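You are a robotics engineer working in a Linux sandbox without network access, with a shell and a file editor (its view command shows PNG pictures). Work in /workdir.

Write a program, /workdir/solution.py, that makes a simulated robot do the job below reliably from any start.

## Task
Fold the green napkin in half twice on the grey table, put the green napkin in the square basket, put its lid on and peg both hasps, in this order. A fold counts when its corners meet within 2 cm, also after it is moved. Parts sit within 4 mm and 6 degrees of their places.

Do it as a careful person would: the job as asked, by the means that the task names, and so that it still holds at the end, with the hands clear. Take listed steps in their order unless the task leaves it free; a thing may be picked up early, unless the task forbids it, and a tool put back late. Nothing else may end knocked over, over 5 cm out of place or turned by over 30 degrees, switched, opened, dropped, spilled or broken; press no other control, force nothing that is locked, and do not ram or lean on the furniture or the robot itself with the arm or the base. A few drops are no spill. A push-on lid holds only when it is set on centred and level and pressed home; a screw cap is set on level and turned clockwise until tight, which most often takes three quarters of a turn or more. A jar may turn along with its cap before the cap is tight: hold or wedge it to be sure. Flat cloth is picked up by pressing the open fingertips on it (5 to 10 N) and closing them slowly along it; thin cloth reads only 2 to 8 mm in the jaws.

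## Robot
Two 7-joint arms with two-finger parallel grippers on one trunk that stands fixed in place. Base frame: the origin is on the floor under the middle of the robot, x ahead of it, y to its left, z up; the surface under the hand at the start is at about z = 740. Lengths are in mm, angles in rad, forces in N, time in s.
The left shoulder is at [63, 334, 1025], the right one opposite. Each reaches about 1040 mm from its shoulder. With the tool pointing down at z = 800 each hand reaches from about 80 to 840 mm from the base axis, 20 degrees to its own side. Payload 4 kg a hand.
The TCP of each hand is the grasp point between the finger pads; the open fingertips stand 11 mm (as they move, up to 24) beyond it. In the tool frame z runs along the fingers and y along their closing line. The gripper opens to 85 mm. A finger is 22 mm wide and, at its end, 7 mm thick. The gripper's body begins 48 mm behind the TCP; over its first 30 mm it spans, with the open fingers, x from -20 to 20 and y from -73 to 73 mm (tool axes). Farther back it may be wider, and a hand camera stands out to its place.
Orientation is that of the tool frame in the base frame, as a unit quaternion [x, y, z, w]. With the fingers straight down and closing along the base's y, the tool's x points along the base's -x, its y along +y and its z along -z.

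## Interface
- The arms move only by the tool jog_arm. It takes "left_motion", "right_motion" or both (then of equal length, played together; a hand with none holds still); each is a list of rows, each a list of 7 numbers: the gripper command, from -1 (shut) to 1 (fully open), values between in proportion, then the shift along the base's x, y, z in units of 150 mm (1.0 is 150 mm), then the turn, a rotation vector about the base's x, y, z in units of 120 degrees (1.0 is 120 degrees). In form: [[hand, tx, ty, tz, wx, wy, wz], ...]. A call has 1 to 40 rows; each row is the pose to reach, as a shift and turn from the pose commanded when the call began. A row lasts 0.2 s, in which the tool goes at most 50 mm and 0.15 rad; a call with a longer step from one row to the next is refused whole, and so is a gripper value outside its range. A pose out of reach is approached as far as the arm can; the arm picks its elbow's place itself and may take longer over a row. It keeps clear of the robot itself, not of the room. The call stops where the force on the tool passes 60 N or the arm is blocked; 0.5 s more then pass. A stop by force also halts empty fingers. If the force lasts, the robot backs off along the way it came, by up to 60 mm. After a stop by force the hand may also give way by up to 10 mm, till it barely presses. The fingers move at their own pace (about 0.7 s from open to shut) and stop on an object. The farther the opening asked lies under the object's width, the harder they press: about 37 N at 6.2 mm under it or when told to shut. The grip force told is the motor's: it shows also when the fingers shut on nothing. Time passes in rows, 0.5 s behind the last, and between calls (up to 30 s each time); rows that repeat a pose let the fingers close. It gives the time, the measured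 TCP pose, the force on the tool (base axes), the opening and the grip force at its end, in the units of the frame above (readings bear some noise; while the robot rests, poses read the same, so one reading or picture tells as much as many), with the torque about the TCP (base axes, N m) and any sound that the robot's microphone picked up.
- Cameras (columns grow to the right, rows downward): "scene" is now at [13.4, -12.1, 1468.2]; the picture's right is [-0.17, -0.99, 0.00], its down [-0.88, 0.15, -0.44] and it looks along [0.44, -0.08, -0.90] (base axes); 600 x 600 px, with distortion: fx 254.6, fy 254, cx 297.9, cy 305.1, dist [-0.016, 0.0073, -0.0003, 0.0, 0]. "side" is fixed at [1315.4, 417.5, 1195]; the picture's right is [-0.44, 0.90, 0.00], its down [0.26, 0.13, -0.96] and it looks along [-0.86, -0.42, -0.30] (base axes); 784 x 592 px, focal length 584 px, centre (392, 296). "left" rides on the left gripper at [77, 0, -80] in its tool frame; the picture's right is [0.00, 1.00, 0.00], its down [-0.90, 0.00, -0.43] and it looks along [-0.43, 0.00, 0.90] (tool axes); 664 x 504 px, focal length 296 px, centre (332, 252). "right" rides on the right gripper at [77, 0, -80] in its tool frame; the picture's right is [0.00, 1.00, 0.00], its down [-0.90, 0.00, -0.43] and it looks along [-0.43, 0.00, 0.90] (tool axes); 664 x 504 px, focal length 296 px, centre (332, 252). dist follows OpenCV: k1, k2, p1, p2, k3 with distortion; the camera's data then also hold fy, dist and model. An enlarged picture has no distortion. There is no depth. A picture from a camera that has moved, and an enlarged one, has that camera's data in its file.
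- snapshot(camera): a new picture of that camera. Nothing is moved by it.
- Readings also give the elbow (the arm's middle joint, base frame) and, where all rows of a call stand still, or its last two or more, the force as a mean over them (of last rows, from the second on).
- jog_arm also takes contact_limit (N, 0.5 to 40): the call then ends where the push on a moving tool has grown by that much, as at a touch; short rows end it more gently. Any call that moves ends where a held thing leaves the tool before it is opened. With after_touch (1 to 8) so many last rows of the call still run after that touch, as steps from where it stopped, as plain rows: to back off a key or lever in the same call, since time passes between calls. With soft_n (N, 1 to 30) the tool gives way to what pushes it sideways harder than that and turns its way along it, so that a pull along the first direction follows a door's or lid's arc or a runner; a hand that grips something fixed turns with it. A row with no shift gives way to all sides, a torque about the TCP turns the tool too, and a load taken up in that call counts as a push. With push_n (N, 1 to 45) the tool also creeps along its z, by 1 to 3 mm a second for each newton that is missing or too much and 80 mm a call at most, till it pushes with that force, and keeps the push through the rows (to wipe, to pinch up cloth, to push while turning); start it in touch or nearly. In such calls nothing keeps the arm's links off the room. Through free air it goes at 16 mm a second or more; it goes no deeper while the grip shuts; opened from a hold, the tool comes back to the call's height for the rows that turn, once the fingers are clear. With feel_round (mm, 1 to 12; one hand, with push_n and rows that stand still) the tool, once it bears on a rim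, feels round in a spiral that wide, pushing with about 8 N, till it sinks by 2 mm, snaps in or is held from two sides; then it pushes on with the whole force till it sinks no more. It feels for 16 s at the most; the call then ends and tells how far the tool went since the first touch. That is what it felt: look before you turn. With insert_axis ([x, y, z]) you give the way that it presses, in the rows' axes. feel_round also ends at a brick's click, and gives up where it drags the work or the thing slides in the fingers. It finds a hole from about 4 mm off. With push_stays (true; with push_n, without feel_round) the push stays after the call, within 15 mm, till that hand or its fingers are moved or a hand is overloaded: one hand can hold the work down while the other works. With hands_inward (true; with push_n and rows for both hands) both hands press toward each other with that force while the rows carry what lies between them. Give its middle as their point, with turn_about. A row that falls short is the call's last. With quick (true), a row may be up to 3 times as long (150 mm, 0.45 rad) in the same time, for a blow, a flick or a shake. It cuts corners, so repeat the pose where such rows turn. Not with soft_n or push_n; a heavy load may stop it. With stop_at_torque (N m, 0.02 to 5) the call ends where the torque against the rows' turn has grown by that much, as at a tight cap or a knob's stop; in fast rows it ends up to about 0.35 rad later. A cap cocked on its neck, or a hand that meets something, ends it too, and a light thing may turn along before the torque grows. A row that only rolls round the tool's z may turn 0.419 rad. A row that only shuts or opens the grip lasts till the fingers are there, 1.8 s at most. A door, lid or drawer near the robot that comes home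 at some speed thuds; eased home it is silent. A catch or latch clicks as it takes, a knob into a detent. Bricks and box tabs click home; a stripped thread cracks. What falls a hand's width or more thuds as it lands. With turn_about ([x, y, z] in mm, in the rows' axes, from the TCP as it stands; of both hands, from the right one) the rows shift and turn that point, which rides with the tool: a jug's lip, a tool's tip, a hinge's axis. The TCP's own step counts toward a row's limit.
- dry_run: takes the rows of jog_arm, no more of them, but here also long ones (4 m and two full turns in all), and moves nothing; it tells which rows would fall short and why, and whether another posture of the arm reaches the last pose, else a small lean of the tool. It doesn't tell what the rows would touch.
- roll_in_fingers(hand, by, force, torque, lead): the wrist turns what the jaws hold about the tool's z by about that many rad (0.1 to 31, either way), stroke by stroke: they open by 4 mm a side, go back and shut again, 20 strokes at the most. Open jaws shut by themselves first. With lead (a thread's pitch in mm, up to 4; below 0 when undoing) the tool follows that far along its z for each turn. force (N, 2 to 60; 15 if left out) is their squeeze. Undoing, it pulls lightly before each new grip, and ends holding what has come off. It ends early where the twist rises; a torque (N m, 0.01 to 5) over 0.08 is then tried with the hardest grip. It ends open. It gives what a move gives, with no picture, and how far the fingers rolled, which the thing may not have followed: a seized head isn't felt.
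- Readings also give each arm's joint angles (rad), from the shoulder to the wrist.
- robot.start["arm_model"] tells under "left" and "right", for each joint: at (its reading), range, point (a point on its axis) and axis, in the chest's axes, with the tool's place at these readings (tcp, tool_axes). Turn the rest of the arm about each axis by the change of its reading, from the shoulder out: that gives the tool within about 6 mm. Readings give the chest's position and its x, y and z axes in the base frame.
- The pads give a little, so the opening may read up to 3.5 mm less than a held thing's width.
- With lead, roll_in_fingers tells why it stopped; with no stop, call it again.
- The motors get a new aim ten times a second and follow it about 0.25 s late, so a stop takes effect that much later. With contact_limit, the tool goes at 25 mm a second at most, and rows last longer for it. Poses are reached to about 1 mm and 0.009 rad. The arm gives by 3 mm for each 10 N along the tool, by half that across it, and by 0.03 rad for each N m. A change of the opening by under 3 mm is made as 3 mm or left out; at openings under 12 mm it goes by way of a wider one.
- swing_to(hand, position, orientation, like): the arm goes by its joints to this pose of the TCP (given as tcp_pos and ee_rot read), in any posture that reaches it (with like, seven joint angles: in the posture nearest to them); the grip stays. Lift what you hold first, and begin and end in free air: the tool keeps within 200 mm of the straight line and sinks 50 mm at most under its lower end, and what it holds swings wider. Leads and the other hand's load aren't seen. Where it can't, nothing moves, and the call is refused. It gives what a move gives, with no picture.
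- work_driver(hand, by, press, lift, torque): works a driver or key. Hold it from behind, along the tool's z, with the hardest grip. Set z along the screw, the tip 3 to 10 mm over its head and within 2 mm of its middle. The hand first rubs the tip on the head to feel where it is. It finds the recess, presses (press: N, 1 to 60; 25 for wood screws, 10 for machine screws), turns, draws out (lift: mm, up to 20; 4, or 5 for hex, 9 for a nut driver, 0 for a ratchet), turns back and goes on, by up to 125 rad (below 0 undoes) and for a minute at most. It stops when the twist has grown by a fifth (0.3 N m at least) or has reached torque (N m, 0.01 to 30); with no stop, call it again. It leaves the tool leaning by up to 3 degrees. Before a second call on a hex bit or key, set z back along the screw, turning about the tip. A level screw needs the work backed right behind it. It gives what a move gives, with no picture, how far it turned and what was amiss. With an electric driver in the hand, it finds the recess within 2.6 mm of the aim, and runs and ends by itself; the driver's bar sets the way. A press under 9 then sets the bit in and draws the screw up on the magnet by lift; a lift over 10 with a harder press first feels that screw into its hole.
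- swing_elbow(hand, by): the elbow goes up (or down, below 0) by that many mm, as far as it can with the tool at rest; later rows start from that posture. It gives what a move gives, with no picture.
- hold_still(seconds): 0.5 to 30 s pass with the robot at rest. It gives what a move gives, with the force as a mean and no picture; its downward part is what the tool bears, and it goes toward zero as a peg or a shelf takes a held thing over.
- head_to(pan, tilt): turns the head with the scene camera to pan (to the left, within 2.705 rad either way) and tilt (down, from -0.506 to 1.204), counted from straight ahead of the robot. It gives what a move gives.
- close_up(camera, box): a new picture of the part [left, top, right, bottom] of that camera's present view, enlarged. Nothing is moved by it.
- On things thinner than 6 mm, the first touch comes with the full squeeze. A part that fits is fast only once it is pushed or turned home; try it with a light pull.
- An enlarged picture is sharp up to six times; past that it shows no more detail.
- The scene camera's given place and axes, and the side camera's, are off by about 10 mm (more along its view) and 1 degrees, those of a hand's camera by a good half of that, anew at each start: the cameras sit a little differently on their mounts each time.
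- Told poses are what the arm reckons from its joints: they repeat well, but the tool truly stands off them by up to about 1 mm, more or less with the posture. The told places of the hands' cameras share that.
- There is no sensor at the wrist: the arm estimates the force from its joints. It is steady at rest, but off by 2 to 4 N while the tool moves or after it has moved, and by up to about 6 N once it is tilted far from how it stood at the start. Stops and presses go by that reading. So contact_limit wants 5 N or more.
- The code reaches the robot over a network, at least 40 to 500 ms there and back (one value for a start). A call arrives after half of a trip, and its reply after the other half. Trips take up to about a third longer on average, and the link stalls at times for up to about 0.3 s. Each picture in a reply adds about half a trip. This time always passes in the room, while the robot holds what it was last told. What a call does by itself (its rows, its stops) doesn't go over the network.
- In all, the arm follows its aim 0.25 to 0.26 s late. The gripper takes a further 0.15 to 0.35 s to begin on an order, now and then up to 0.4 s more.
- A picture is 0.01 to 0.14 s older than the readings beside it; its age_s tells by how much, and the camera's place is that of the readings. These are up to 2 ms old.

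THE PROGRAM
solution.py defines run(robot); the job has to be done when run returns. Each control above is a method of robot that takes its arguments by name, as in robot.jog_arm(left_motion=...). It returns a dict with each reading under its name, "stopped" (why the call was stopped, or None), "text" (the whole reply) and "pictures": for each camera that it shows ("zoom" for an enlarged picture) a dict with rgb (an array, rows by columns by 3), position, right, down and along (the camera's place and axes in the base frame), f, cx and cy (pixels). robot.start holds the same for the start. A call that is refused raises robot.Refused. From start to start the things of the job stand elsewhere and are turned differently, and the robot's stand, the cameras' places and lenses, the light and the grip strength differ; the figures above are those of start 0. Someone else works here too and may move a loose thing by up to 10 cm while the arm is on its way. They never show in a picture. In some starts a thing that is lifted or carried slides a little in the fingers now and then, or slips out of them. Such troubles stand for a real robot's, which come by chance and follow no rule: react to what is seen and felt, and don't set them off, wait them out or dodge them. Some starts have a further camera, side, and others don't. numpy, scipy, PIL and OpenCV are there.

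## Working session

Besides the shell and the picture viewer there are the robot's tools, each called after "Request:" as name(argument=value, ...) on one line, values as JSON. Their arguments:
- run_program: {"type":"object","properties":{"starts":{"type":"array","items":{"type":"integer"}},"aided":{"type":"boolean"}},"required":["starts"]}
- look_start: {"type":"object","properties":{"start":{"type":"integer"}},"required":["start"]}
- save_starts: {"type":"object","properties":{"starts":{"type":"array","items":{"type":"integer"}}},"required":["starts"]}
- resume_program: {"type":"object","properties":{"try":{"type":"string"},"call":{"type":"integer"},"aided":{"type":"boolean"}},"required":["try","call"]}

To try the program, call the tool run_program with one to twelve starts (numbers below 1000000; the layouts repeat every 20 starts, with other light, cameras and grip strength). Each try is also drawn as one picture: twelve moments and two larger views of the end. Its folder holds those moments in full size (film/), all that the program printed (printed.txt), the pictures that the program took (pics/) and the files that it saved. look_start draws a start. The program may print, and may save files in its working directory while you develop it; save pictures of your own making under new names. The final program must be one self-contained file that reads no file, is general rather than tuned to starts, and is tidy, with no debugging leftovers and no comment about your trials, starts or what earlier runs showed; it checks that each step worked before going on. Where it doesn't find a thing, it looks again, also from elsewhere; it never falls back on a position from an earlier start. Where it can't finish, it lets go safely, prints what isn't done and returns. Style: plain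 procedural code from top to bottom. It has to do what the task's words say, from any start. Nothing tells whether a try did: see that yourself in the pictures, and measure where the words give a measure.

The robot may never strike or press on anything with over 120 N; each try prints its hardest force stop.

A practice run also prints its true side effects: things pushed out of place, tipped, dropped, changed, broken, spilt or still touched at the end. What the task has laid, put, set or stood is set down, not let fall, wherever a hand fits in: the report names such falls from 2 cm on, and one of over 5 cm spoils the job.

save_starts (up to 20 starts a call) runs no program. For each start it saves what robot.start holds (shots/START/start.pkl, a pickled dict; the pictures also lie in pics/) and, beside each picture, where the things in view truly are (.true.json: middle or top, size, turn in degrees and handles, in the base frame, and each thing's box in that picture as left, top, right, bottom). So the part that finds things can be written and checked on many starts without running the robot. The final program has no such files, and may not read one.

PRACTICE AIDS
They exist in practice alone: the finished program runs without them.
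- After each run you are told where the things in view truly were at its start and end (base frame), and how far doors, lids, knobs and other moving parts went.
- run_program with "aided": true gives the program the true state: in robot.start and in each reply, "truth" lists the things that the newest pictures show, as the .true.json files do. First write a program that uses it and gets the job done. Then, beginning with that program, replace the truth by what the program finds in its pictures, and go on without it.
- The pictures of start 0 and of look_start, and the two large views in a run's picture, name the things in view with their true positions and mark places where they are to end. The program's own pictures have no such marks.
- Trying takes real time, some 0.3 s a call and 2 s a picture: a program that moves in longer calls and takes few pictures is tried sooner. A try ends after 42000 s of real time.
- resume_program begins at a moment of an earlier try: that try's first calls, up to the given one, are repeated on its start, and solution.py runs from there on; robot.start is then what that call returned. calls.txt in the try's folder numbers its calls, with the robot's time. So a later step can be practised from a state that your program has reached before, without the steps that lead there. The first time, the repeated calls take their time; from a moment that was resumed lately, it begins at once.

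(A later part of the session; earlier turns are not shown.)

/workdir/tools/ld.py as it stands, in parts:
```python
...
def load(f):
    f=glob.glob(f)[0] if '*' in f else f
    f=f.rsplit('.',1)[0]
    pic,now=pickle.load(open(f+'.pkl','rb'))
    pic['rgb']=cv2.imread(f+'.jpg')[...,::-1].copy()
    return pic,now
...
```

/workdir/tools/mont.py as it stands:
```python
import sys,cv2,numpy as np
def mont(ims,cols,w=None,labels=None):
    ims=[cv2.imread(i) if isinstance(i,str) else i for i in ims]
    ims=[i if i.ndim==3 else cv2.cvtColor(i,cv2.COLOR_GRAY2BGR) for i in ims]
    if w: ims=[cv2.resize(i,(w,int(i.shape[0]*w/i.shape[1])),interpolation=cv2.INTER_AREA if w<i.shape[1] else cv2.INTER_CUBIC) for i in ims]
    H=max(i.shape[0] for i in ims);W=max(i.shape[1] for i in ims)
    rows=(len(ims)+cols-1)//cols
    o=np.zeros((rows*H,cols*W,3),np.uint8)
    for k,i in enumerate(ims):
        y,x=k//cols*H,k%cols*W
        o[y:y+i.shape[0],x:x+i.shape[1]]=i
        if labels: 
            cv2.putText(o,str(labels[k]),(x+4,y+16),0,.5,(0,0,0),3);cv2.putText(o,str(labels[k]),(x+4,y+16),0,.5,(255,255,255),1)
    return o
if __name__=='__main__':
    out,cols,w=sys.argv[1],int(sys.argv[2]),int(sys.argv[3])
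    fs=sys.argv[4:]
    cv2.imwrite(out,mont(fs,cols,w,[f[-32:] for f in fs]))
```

View /workdir/v/a.png

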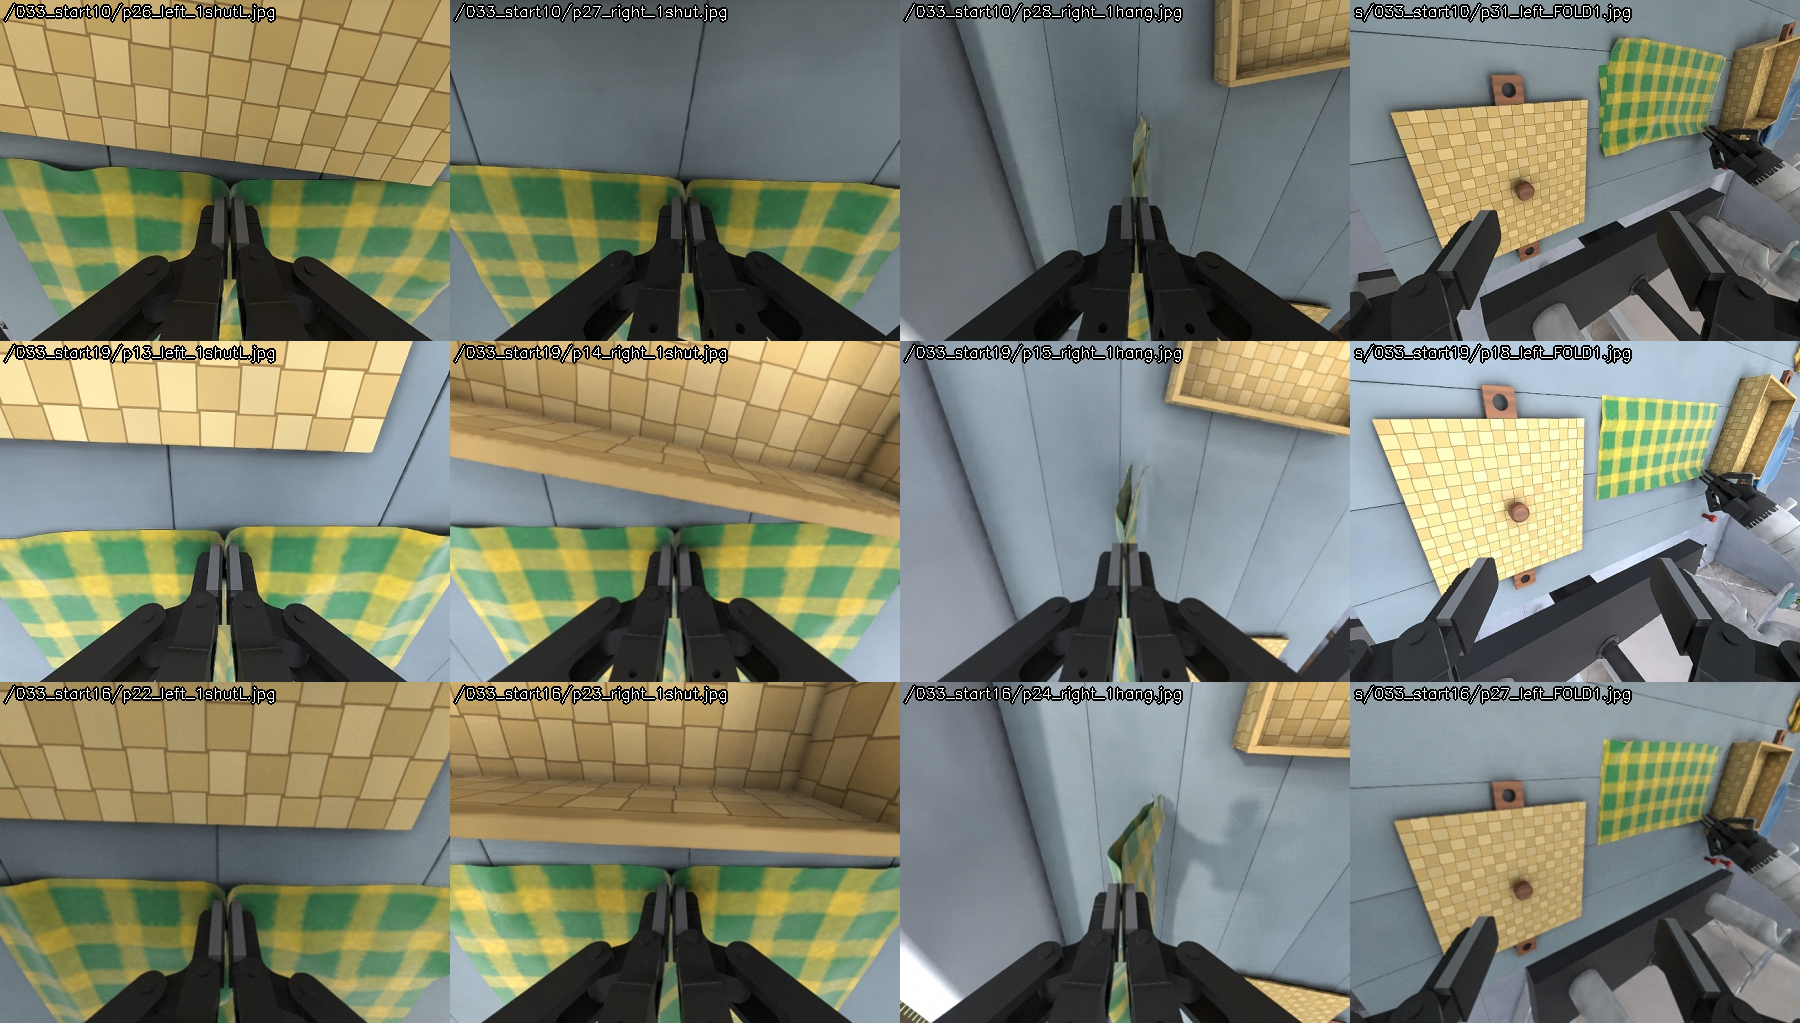

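```bash
cd /workdir && cat src/exp4.py | cut -c1-240; grep -A16 "def calibrate" src/exp12.py | cut -c1-220; ls runs/006_start0; cat runs/006_start0/log.txt | cut -c1-170 | head -90
```

```text
def show(name):
    for t in trs(name): log('      ', name, t['centre'], t['yaw'], t['tilt'], t['foot_top_z'])
def look(robot, hand, xy, z, yaw, tag, lean=(0, 0)):
    move(robot, **{hand: [(at(xy, z), tool(yaw, lean))]})
    return snap(robot, hand, tag=tag)
def run(robot):
    note(robot.start)
    k = layout_of(robot)
    v = [0, 2, 4, 5, 7, 11, 12, 14, 15, 16, 17, 19].index(k)
    err = [0, 1.5, 3, 4.5][v % 4]; yerr = np.radians([0, 1, 2][v // 4]); ed = unit(v * 1.1)
    log('layout', k, err, yerr)
    lid = tr(name='plaited lid'); nap = P(*tr()['centre'][:2]); bas = tr(name='plaited basket'); tab = tr(name='grey table')['top']
    for h in HANDS:
        stand(robot, h, P(480, SIDE[h] * 260, 1090), tool(0, (-0.2, 0)))
    for h in HANDS: snap(robot, h, tag='first')
    snap(robot, 'scene', tag='first')
    lp = P(*lid['centre'][:2]); bp = P(*bas['centre'][:2])
    T = {'left': lp, 'right': bp}
    for i, (d, z, yaw) in enumerate([((0, 0), 1000, -1.4), ((0, 0), 900, 0), ((0, 0), 1000, 1.4), ((-40, 0), 1090, 0)]):
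        move(robot, **{h: [(at(T[h] + d, z), tool(yaw * SIDE[h]))] for h in HANDS})
        for h in HANDS: snap(robot, h, tag='cal%d' % i)
    rep('calibrated')
    # left hand brings the lid to the middle
    lid = tr(name='plaited lid') or lid
    snap(robot, 'scene', tag='s'); lid = tr(name='plaited lid'); bas = tr(name='plaited basket'); lp = P(*lid['centre'][:2]); bp = P(*bas['centre'][:2])
    turn = nearest(np.radians(bas['yaw'] - lid['yaw']), 0, np.pi)
    look(robot, 'left', lp, 860, -turn / 2, 'knob'); show('plaited lid')
    lp = P(*tr(name='plaited lid')['centre'][:2])
    move(robot, left=[(at(lp, 781), None, 60), (None, None, 0)]); rep('knob', ['left'])
    mid = P(480, tab[1] + 150)
    move(robot, left=[(at(lp, 860),), (at(lp + (0, 20), 860), tool(turn / 2))]); snap(robot, 'left', tag='heldlid'); show('plaited lid')
    nap = P(*tr()['centre'][:2]) if tr() else nap
    mid = P(max(470, 0), min(tab[1] + 380, 235))
    mid = P(380, 235) if tab[1] + 400 > 235 else P(400, tab[1] + 400)
    move(robot, left=[(at(mid, 860),), (at(mid, 800),)])
    move(robot, left=[(at(mid, 776),)], contact_limit=6); rep('lid down', ['left'])
    move(robot, left=[(None, None, 60), (at(mid, 900),), (P(450, 500, 1000), tool(0), 85)])
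    look(robot, 'right', mid, 880, 0.6, 'knob'); show('plaited lid')
    lid = tr(name='plaited lid'); lp = P(*lid['centre'][:2])
    turn = nearest(np.radians(bas['yaw'] - lid['yaw']), 0, np.pi)
    y0 = nearest(np.radians(lid['yaw']), 0.2, np.pi / 2)
    move(robot, right=[(at(lp, 830), tool(y0), 60), (at(lp, 781),), (None, None, 0)]); rep('knob', ['right'])
    move(robot, right=[(at(lp, 865),)]); snap(robot, 'right', tag='heldlid'); show('plaited lid')
    move(robot, right=[(at(bp, 865), tool(y0 + turn + yerr))]); snap(robot, 'right', tag='overbasket'); show('plaited lid')
    snap(robot, 'scene', tag='s'); show('plaited lid'); show('plaited basket')
    bas = tr(name='plaited basket'); bp = P(*bas['centre'][:2])
    move(robot, right=[(at(bp + err * ed, 850),)])
    move(robot, right=[(at(bp + err * ed, 825),)], contact_limit=6); rep('lid touch', ['right'])
    snap(robot, 'right', tag='touch'); show('plaited lid'); show('plaited basket')
    r = play(robot, {'right': [(where('right'), facing('right'), 0)] * 3}, push_n=10, feel_round=5); rep('lid felt', ['right']); log(r['text'][:420])
    snap(robot, 'right', tag='felt'); show('plaited lid'); show('plaited basket')
    move(robot, right=[(None, None, 60), (where('right') + 140 * UP, None, 60)])
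    snap(robot, 'right', tag='lidon'); show('plaited lid'); show('plaited basket')
    snap(robot, 'scene', tag='s')
    pegs = [P(*t['centre'][:2]) for t in trs('basket peg')]
    bas = tr(name='plaited basket'); bp = P(*bas['centre'][:2])
    for j, (peg, s) in enumerate(zip(pegs, (1, -1))):
        hole = bp + s * 135 * unit(np.radians(bas['yaw'] + 90))
        best = None
        for lean in (0, 0.15, 0.3, 0.45):
            picks = [a for a in np.arange(-1.8, 1.9, 0.3) if reaches('right', at(peg, 786), tool(a + bearing('right', peg), lean * unit(a + bearing('right', peg))))]
            puts = [a for a in np.arange(-1.8, 1.9, 0.3) if all(reaches('right', at(hole, z), tool(a + bearing('right', hole), lean * unit(a + bearing('right', hole)))) for z in (830, 880))]
            if picks and puts: break
        a, b = min(picks, key=abs) + bearing('right', peg), min(puts, key=abs) + bearing('right', hole)
        ra, rb = tool(a, lean * unit(a)), tool(b, lean * unit(b))
        log('peg', peg, 'hole', hole, 'lean', lean, a, b)
        move(robot, right=[(at(hole, 900), rb, 50)]); snap(robot, 'right', tag='hole')
        move(robot, right=[(at(peg, 900), ra, 50), (at(peg, 860),)]); snap(robot, 'right', tag='peg'); show('basket peg')
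        peg = min((P(*t['centre'][:2]) for t in trs('basket peg')), key=lambda p: np.linalg.norm(p - peg), default=peg)
        aim = at(peg, 772) - 14 * ra.apply(UP)
        move(robot, right=[(aim + 30 * UP,), (aim,), (None, None, 0)]); rep('peg gripped', ['right'])
        off = where('right') - at(peg, 740)
        off = (rb * ra.inv()).apply(off)
        move(robot, right=[(aim + 100 * UP,), (at(hole, 840) + off, rb)]); snap(robot, 'right', tag='heldpeg'); show('basket peg')
        e = [0, 1.2, 2.4, 3.5][(v + j) % 4] * unit(v + 2 * j)
        move(robot, right=[(at(hole + e, 814) + off,)])
        move(robot, right=[(at(hole + e, 778) + off,)], contact_limit=6); rep('peg touch e=%.1f tip z %.1f' % (np.linalg.norm(e), where('right')[2] - off[2]), ['right'])
        r = play(robot, {'right': [(where('right'), facing('right'), 0)] * 3}, push_n=10, feel_round=4, insert_axis=[0, 0, -1]); rep('peg felt tip z %.1f' % (where('right')[2] - off[2]), ['right']); log(r['text'][:420])
        move(robot, right=[(None, None, 45), (where('right') + 70 * UP, None, 45)])
        snap(robot, 'right', tag='pegin'); show('basket peg'); show('plaited lid'); show('plaited basket')
    look(robot, 'right', bp, 1000, 0, 'end')
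    rep('end')
def calibrate(robot, targets):
    pics = {h: [] for h in HANDS}
    for d, z, yaw in [((-70, 0), 1050, 0), ((0, 70), 980, -1.2), ((30, 0), 920, 0), ((0, -70), 980, 1.3)]:
        move(robot, **{h: [(at(targets[h][0] + np.array(d) * (1, SIDE[h]), z), tool(yaw * SIDE[h]))] for h in HANDS})
        for h in HANDS: pics[h].append(snap(robot, h, tag='cal'))
    for h in HANDS:
        camera_error[h], good, total = mount_error(pics[h], *targets[h]); log('CAL', h, camera_error[h].round(3), good, total)
def pose_of(name):
    t = tr(name=name); return P(*t['centre'][:2]), np.radians(t['yaw'] + 90)
def run(robot):
    note(robot.start)
    k = layout_of(robot)
    v = STARTS.index(k)
    V.update(pre1=[0.03, 0.2][v // 4 % 2], **[dict(W=52, slow=False), dict(W=85, slow=False), dict(W=52, slow=True), dict(W=68, slow=True)][v % 4])
    log('layout', k, V)
    lid = pose_of('plaited lid'); basket = pose_of('plaited basket'); nap = P(*tr()['centre'][:2]); pegs = [t['centre'] for t in trs('basket peg')]
    near = tr(name='grey table')['top'][0] - 345
calls.txt
film
film.png
log.txt
p01_left_first.jpg
p01_left_first.pkl
p02_right_first.jpg
p02_right_first.pkl
p03_scene_first.jpg
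p03_scene_first.pkl
p04_left_cal0.jpg
p04_left_cal0.pkl
p05_right_cal0.jpg
p05_right_cal0.pkl
p06_left_cal1.jpg
p06_left_cal1.pkl
p07_right_cal1.jpg
p07_right_cal1.pkl
p08_left_cal2.jpg
p08_left_cal2.pkl
p09_right_cal2.jpg
p09_right_cal2.pkl
p10_left_cal3.jpg
p10_left_cal3.pkl
p11_right_cal3.jpg
p11_right_cal3.pkl
p12_scene_s.jpg
p12_scene_s.pkl
p13_left_knob.jpg
p13_left_knob.pkl
p14_left_heldlid.jpg
p14_left_heldlid.pkl
p15_right_knob.jpg
p15_right_knob.pkl
p16_right_heldlid.jpg
p16_right_heldlid.pkl
p17_right_overbasket.jpg
p17_right_overbasket.pkl
p18_scene_s.jpg
p18_scene_s.pkl
p19_right_touch.jpg
p19_right_touch.pkl
p20_right_felt.jpg
p20_right_felt.pkl
p21_right_lidon.jpg
p21_right_lidon.pkl
p22_scene_s.jpg
p22_scene_s.pkl
p23_right_hole.jpg
p23_right_hole.pkl
p24_right_peg.jpg
p24_right_peg.pkl
p25_right_heldpeg.jpg
p25_right_heldpeg.pkl
p26_right_pegin.jpg
p26_right_pegin.pkl
p27_right_hole.jpg
p27_right_hole.pkl
p28_right_peg.jpg
p28_right_peg.pkl
p29_right_heldpeg.jpg
p29_right_heldpeg.pkl
p30_right_pegin.jpg
p30_right_pegin.pkl
p31_right_end.jpg
p31_right_end.pkl
pics
printed.txt
solution.py
layout 0 0 0.0
    p01_left_first [[519, -17, 741], [460, -105, 741], [591, -159, 741], [664, 84, 741]] 0.33 807.0
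    p02_right_first [[519, -17, 741], [460, -105, 741], [591, -159, 741], [664, 84, 741]] 0.33 807.0
    p03_scene_first [[519, -17, 741], [460, -105, 741], [591, -159, 741], [664, 84, 741]] 0.33 807.0
    p04_left_cal0 [[519, -17, 741], [460, -105, 741], [591, -159, 741], [664, 84, 741]] 0.33 807.0
    p05_right_cal0 [[519, -17, 741], [460, -105, 741], [591, -159, 741], [664, 84, 741]] 0.33 807.0
    p06_left_cal1 [[519, -17, 741], [460, -105, 741], [591, -159, 741], [664, 84, 741]] 0.33 807.0
    p07_right_cal1 [[519, -17, 741], [460, -105, 741], [591, -159, 741], [664, 84, 741]] 0.33 807.0
    p08_left_cal2 [[519, -17, 741], [460, -105, 741], [591, -159, 741], [664, 84, 741]] 0.33 807.0
    p09_right_cal2 [[519, -17, 741], [460, -105, 741], [591, -159, 741], [664, 84, 741]] 0.33 807.0
    p10_left_cal3 [[519, -17, 741], [460, -105, 741], [591, -159, 741], [664, 84, 741]] 0.33 807.0
    p11_right_cal3 [[519, -17, 741], [460, -105, 741], [591, -159, 741], [664, 84, 741]] 0.33 807.0
calibrated t=28.7 wall=75 l [432.6, 315.5, 1090.5] F[0, -3, 2] w85.1 g0 q3 0.0 q7 -0.0 | r [509.7, -334.6, 1089.1] F[0, 0, -2] w85.1 g0 q3 0.0 q7 0.0
    p12_scene_s [[519, -17, 741], [460, -105, 741], [591, -159, 741], [664, 84, 741]] 0.33 807.0
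    p13_left_knob [[519, -17, 741], [460, -105, 741], [591, -159, 741], [664, 84, 741]] 0.33 807.0
       plaited lid [472.0, 316.0, 759.0] -21.0 0 [740.0, 778.0]
knob t=33.2 wall=88 l [472.0, 316.3, 781.4] F[0, -2, 1] w25.5 g37 q3 0.1 q7 -0.4
    p14_left_heldlid [[519, -17, 741], [460, -105, 741], [591, -159, 741], [664, 84, 741]] 0.33 807.0
       plaited lid [472.0, 336.0, 837.0] -77.0 1 [816.0, 858.0]
stopped stopped in row 1 (left hand): the force on the tool changed by as much as was asked; the commanded pose now li
lid down t=39.2 wall=114 l [379.9, 234.6, 781.0] F[1, -3, 1] w25.5 g36 q3 -0.1 q7 0.0
    p15_right_knob [[519, -17, 741], [460, -105, 741], [591, -159, 741], [664, 84, 741]] 0.33 807.0
       plaited lid [380.0, 235.0, 759.0] -77.0 0 [740.0, 778.0]
knob t=50.3 wall=154 r [379.7, 235.3, 780.5] F[1, -1, 1] w26.0 g36 q3 -0.1 q7 -0.9
    p16_right_heldlid [[519, -17, 741], [460, -105, 741], [591, -159, 741], [664, 84, 741]] 0.33 807.0
       plaited lid [379.0, 236.0, 842.0] -77.0 0 [823.0, 861.0]
    p17_right_overbasket [[519, -17, 741], [460, -105, 741], [591, -159, 741], [664, 84, 741]] 0.33 807.0
       plaited lid [551.0, -334.0, 843.0] -78.0 0 [824.0, 863.0]
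    p18_scene_s [[519, -17, 741], [460, -105, 741], [591, -159, 741], [664, 84, 741]] 0.33 807.0
       plaited lid [551.0, -335.0, 844.0] -78.0 0 [824.0, 863.0]
       plaited basket [550.0, -334.0, 770.0] -77.0 0 [740.0, 800.0]
stopped stopped in row 1 (right hand): the force on the tool changed by as much as was asked; the commanded pose now l
lid touch t=57.3 wall=180 r [549.2, -333.6, 832.6] F[0, 0, -1] w26.0 g37 q3 -0.1 q7 0.1
    p19_right_touch [[519, -17, 741], [460, -105, 741], [591, -159, 741], [664, 84, 741]] 0.33 807.0
       plaited lid [550.0, -333.0, 811.0] -78.0 0 [792.0, 830.0]
       plaited basket [550.0, -334.0, 770.0] -77.0 0 [740.0, 800.0]
lid felt t=74.6 wall=254 r [552.2, -339.0, 829.0] F[3, 1, 6] w25.5 g37 q3 -0.1 q7 0.2
t: 74.6
left_tcp_pos: [450.4, 500.3, 1000.3]
left_ee_rot: [1.0, -0.001, -0.002, -0.002]
left_contact_force: [-0.7, -1.8, -1.5]
left_mean force: [-0.81, -1.79, -1.42]
left_wrist_torque: [0.18, -0.01, -0.01]
left_gripper_width: 85.1
left_grasp_force: 0.0
left_joint angles: [-0.353, 0.321, 0.079, 1.621, -0.021, 1.201, 0.436]
left_elbow: [182.9, 380.9, 1424.1]
right_tcp_pos: [552.2, -339.0, 829.0]
right_ee_rot: [0.993, 0
    p20_right_felt [[519, -17, 741], [460, -105, 741], [591, -159, 741], [664, 84, 741]] 0.33 807.0
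       plaited lid [552.0, -339.0, 811.0] -78.0 0 [792.0, 830.0]
       plaited basket [552.0, -340.0, 770.0] -78.0 0 [740.0, 800.0]
SHORT right [6.07 0.  ] [ 552. -339.  969.] [-0.131, 0.494, -0.164, 1.482, 0.082, 1.164, 0.188]
    p21_right_lidon [[519, -17, 741], [460, -105, 741], [591, -159, 741], [664, 84, 741]] 0.33 807.0
       plaited lid [552.0, -339.0, 811.0] -78.0 0 [792.0, 830.0]
       plaited basket [552.0, -340.0, 770.0] -78.0 0 [740.0, 800.0]
    p22_scene_s [[519, -17, 741], [460, -105, 741], [591, -159, 741], [664, 84, 741]] 0.33 807.0
peg [ 317. -258.] hole [ 684.0499261  -311.93192174] lean 0 0.2910997791413756 0.03694829373178469
    p23_right_hole [[519, -17, 741], [460, -105, 741], [591, -159, 741], [664, 84, 741]] 0.33 807.0
    p24_right_peg [[519, -17, 741], [460, -105, 741], [591, -159, 741], [664, 84, 741]] 0.33 807.0
       basket peg [317.0, -258.0, 760.0] -106.0 0 [740.0, 780.0]
       basket peg [328.0, -425.0, 760.0] -88.0 0 [740.0, 780.0]
peg gripped t=86.3 wall=291 r [317.2, -258.1, 786.1] F[-1, 0, 0] w22.3 g36 q3 -0.1 q7 -0.2
    p25_right_heldpeg [[519, -17, 741], [460, -105, 741], [591, -159, 741], [664, 84, 741]] 0.33 807.0
       basket peg [684.0, -311.0, 860.0] -120.0 0 [840.0, 880.0]
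       basket peg [328.0, -425.0, 760.0] -88.0 0 [740.0, 780.0]
stopped stopped in row 1 (right hand): the force on the tool changed by as much as was asked; the commanded pose now l
peg touch e=0.0 tip z 782.8 t=92.5 wall=313 r [684.8, -312.0, 828.9] F[-1, 1, 0] w22.3 g37 q3 -0.1 q7 -0.0
peg felt tip z 782.9 t=109.7 wall=387 r [686.0, -312.2, 829.0] F[2, -2, 6] w22.3 g37 q3 -0.1 q7 -0.0
t: 109.7
left_tcp_pos: [450.3, 500.2, 1000.4]
left_ee_rot: [1.0, -0.001, -0.002, -0.002]
left_contact_force: [0.3, -1.8, 0.6]
left_mean force: [0.28, -1.73, 0.16]
left_wrist_torque: [0.19, 0.14, 0.06]
left_gripper_width: 85.1
left_grasp_force: 0.1
left_joint angles: [-0.353, 0.321, 0.079, 1.621, -0.021, 1.201, 0.436]
left_elbow: [182.9, 380.9, 1424.1]
right_tcp_pos: [686.0, -312.2, 829.0]
right_ee_rot: [1.0, 0.013, 0
SHORT right [6.82 0.01] [ 686. -312.  899.] [-0.007, 0.878, -0.089, 0.991, 0.073, 1.274, -0.035]
    p26_right_pegin [[519, -17, 741], [460, -105, 741], [591, -159, 741], [664, 84, 741]] 0.33 807.0
       basket peg [686.0, -312.0, 801.0] -121.0 0 [781.0, 821.0]
       basket peg [328.0, -425.0, 760.0] -88.0 0 [740.0, 780.0]
       plaited lid [552.0, -335.0, 811.0] -80.0 0 [792.0, 830.0]
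       plaited basket [553.0, -336.0, 770.0] -80.0 0 [740.0, 800.0]
peg [ 328. -425.] hole [ 419.9500739  -368.06807826] lean 0 -0.3239876871298526 -0.09161136317885023
    p27_right_hole [[519, -17, 741], [460, -105, 741], [591, -159, 741], [664, 84, 741]] 0.33 807.0
    p28_right_peg [[519, -17, 741], [460, -105, 741], [591, -159, 741], [664, 84, 741]] 0.33 807.0
```

```bash
cd /workdir && python tools/mont.py v/a.png 5 380 $(for s in 0 1 2 3 4 5 6 7 8 9 10 11 12 13 14 15 16 17 18 19; do echo shots/$s/pics/000_scene.png; done); python - <<'EOF'
import json
for s in range(20):
    T=json.load(open(f'/workdir/shots/{s}/pics/000_scene.true.json'))['things']
    print(s,' '.join('%s:%s/%s'%(t['name'].split()[-1][:4],[int(v) for v in (t.get('centre') or t.get('top'))[:2]],int(t.get('yaw') or 0)) for t in T if t['name']!='square basket').replace(', ',','))
EOF
```

```text
0 napk:[549,-29]/0 tabl:[635,-140]/-90 bask:[550,-334]/-77 lid:[472,316]/-21 peg:[317,-258]/-106 peg:[328,-425]/-88 t-sh:[481,-605]/-89 t-sh:[480,-613]/-91
1 napk:[577,64]/0 tabl:[635,-90]/-90 bask:[571,-274]/-82 lid:[495,358]/107 peg:[336,-244]/-100 peg:[335,-392]/-70 t-sh:[481,-555]/-89 t-sh:[480,-563]/-91
2 napk:[503,-96]/0 tabl:[585,-190]/-90 bask:[474,-359]/178 lid:[437,256]/-118 peg:[293,-307]/-96 peg:[299,-487]/-54 t-sh:[431,-655]/-89 t-sh:[430,-663]/-91 t-sh:[793,-681]/0
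3 napk:[521,63]/0 tabl:[585,-90]/-90 bask:[500,-276]/-84 lid:[429,355]/-77 peg:[278,-239]/-99 peg:[301,-356]/-96 t-sh:[431,-555]/-89 t-sh:[430,-563]/-91 t-sh:[793,-581]/0
4 napk:[530,-9]/0 tabl:[635,-90]/-90 bask:[572,-274]/-7 lid:[464,422]/-149 peg:[333,-222]/-105 peg:[326,-348]/-72 t-sh:[481,-555]/-89 t-sh:[480,-563]/-91
5 napk:[636,-98]/0 tabl:[685,-190]/-90 bask:[611,-371]/-95 lid:[538,281]/-93 peg:[406,-317]/-92 peg:[367,-447]/-85 t-sh:[531,-655]/-89 t-sh:[530,-663]/-91
6 napk:[450,-59]/0 tabl:[585,-140]/-90 bask:[506,-314]/-84 lid:[436,302]/58 peg:[306,-303]/-115 peg:[287,-444]/-89 t-sh:[431,-605]/-89 t-sh:[430,-613]/-91
7 napk:[480,-50]/0 tabl:[585,-190]/-90 bask:[497,-365]/178 lid:[437,277]/145 peg:[310,-307]/-127 peg:[286,-498]/-88 t-sh:[431,-655]/-89 t-sh:[430,-663]/-91 t-sh:[793,-681]/0
8 napk:[423,21]/0 tabl:[585,-140]/-90 bask:[498,-323]/-98 lid:[414,309]/168 peg:[292,-280]/-106 peg:[281,-406]/-83 t-sh:[431,-605]/-89 t-sh:[430,-613]/-91
9 napk:[568,9]/0 tabl:[635,-90]/-90 bask:[577,-287]/-87 lid:[487,410]/-106 peg:[343,-225]/-59 peg:[358,-392]/-69 t-sh:[481,-555]/-89 t-sh:[480,-563]/-91
10 napk:[570,10]/0 tabl:[635,-140]/-90 bask:[564,-326]/-78 lid:[449,349]/176 peg:[340,-286]/-101 peg:[325,-434]/-101 t-sh:[481,-605]/-89 t-sh:[480,-613]/-91
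11 napk:[510,70]/0 tabl:[585,-90]/-90 bask:[527,-251]/111 lid:[437,362]/10 peg:[292,-243]/-120 peg:[286,-364]/-77 t-sh:[431,-555]/-89 t-sh:[430,-563]/-91
12 napk:[551,123]/0 tabl:[685,-40]/-90 bask:[615,-208]/-103 lid:[530,414]/172 peg:[407,-184]/-91 peg:[406,-340]/-95 t-sh:[531,-505]/-89 t-sh:[530,-513]/-91
13 napk:[541,16]/0 tabl:[635,-90]/-90 bask:[584,-287]/-97 lid:[496,360]/-18 peg:[350,-252]/-83 peg:[339,-385]/-94 t-sh:[481,-555]/-89 t-sh:[480,-563]/-91
14 napk:[475,-41]/0 tabl:[635,-140]/-90 bask:[574,-292]/11 lid:[464,329]/13 peg:[361,-279]/-98 peg:[326,-399]/-118 t-sh:[481,-605]/-89 t-sh:[480,-613]/-91
15 napk:[423,-6]/0 tabl:[585,-90]/-90 bask:[472,-259]/-10 lid:[429,356]/-162 peg:[274,-224]/-123 peg:[296,-369]/-88 t-sh:[431,-555]/-89 t-sh:[430,-563]/-91
16 napk:[529,102]/0 tabl:[585,10]/-90 bask:[528,-202]/-92 lid:[434,456]/57 peg:[319,-142]/-115 peg:[279,-260]/-89 t-sh:[431,-455]/-89 t-sh:[430,-463]/-91 t-sh:[793,-481]/0
17 napk:[473,129]/0 tabl:[535,-40]/-90 bask:[477,-249]/-97 lid:[398,428]/154 peg:[222,-201]/-100 peg:[221,-326]/-103 t-sh:[381,-505]/-89 t-sh:[380,-513]/-91 t-sh:[743,-531]/0
18 napk:[563,142]/0 tabl:[635,-40]/-90 bask:[570,-264]/-91 lid:[495,421]/-18 peg:[352,-168]/-112 peg:[322,-309]/-111 t-sh:[481,-505]/-89 t-sh:[480,-513]/-91
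19 napk:[567,-49]/0 tabl:[635,-240]/-90 bask:[564,-446]/-98 lid:[487,236]/-71 peg:[319,-372]/-88 peg:[364,-504]/-86 t-sh:[481,-705]/-89 t-sh:[480,-713]/-91
```

View /workdir/v/a.png

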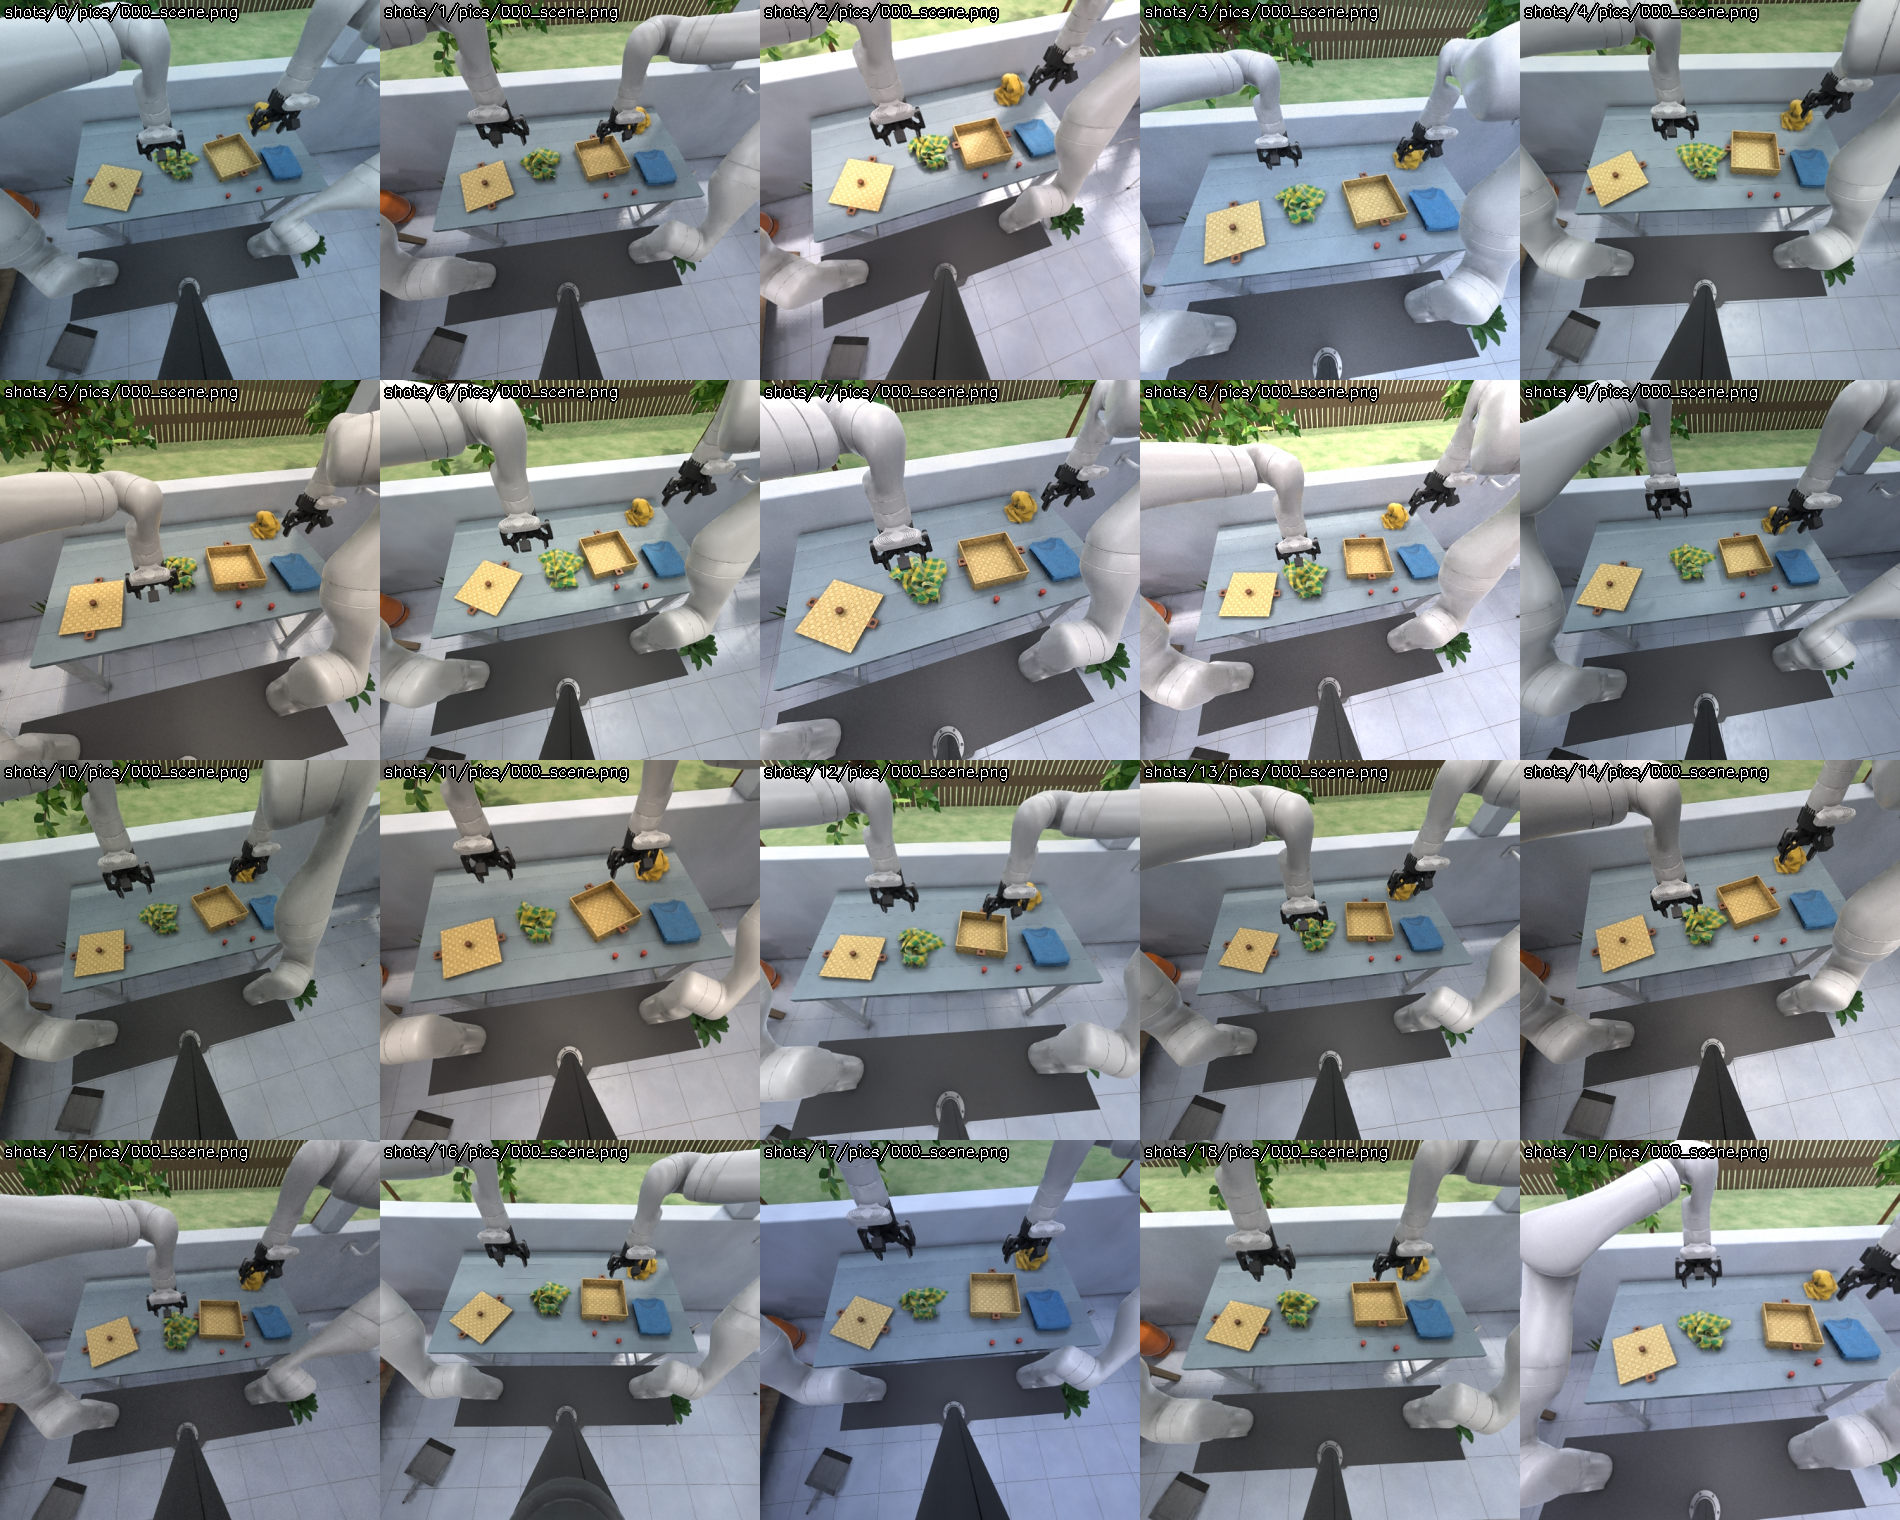

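```bash
cd /workdir && d=runs/006_start17; python tools/mont.py v/a.png 4 480 $d/p01*jpg $d/p02*jpg $d/p06*jpg $d/p07*jpg $d/p13*jpg $d/p14*jpg $d/p17*jpg $d/p21*jpg $d/p23*jpg $d/p24*jpg $d/p25*jpg $d/p26*jpg $d/p27*jpg $d/p28*jpg $d/p29*jpg $d/p31*jpg; python - <<'EOF'
import pickle; d=pickle.load(open('/workdir/v/cal006.pkl','rb')); print(type(d), list(d)[:4], list(d.values())[0])
EOF
```

```text
<class 'dict'> [(0, 'left'), (0, 'right'), (2, 'left'), (2, 'right')] [-5.24364167e+00  4.46875926e+00 -1.17375682e+01  2.08626693e-03
 -2.74922453e-03 -1.37921554e-02]
```

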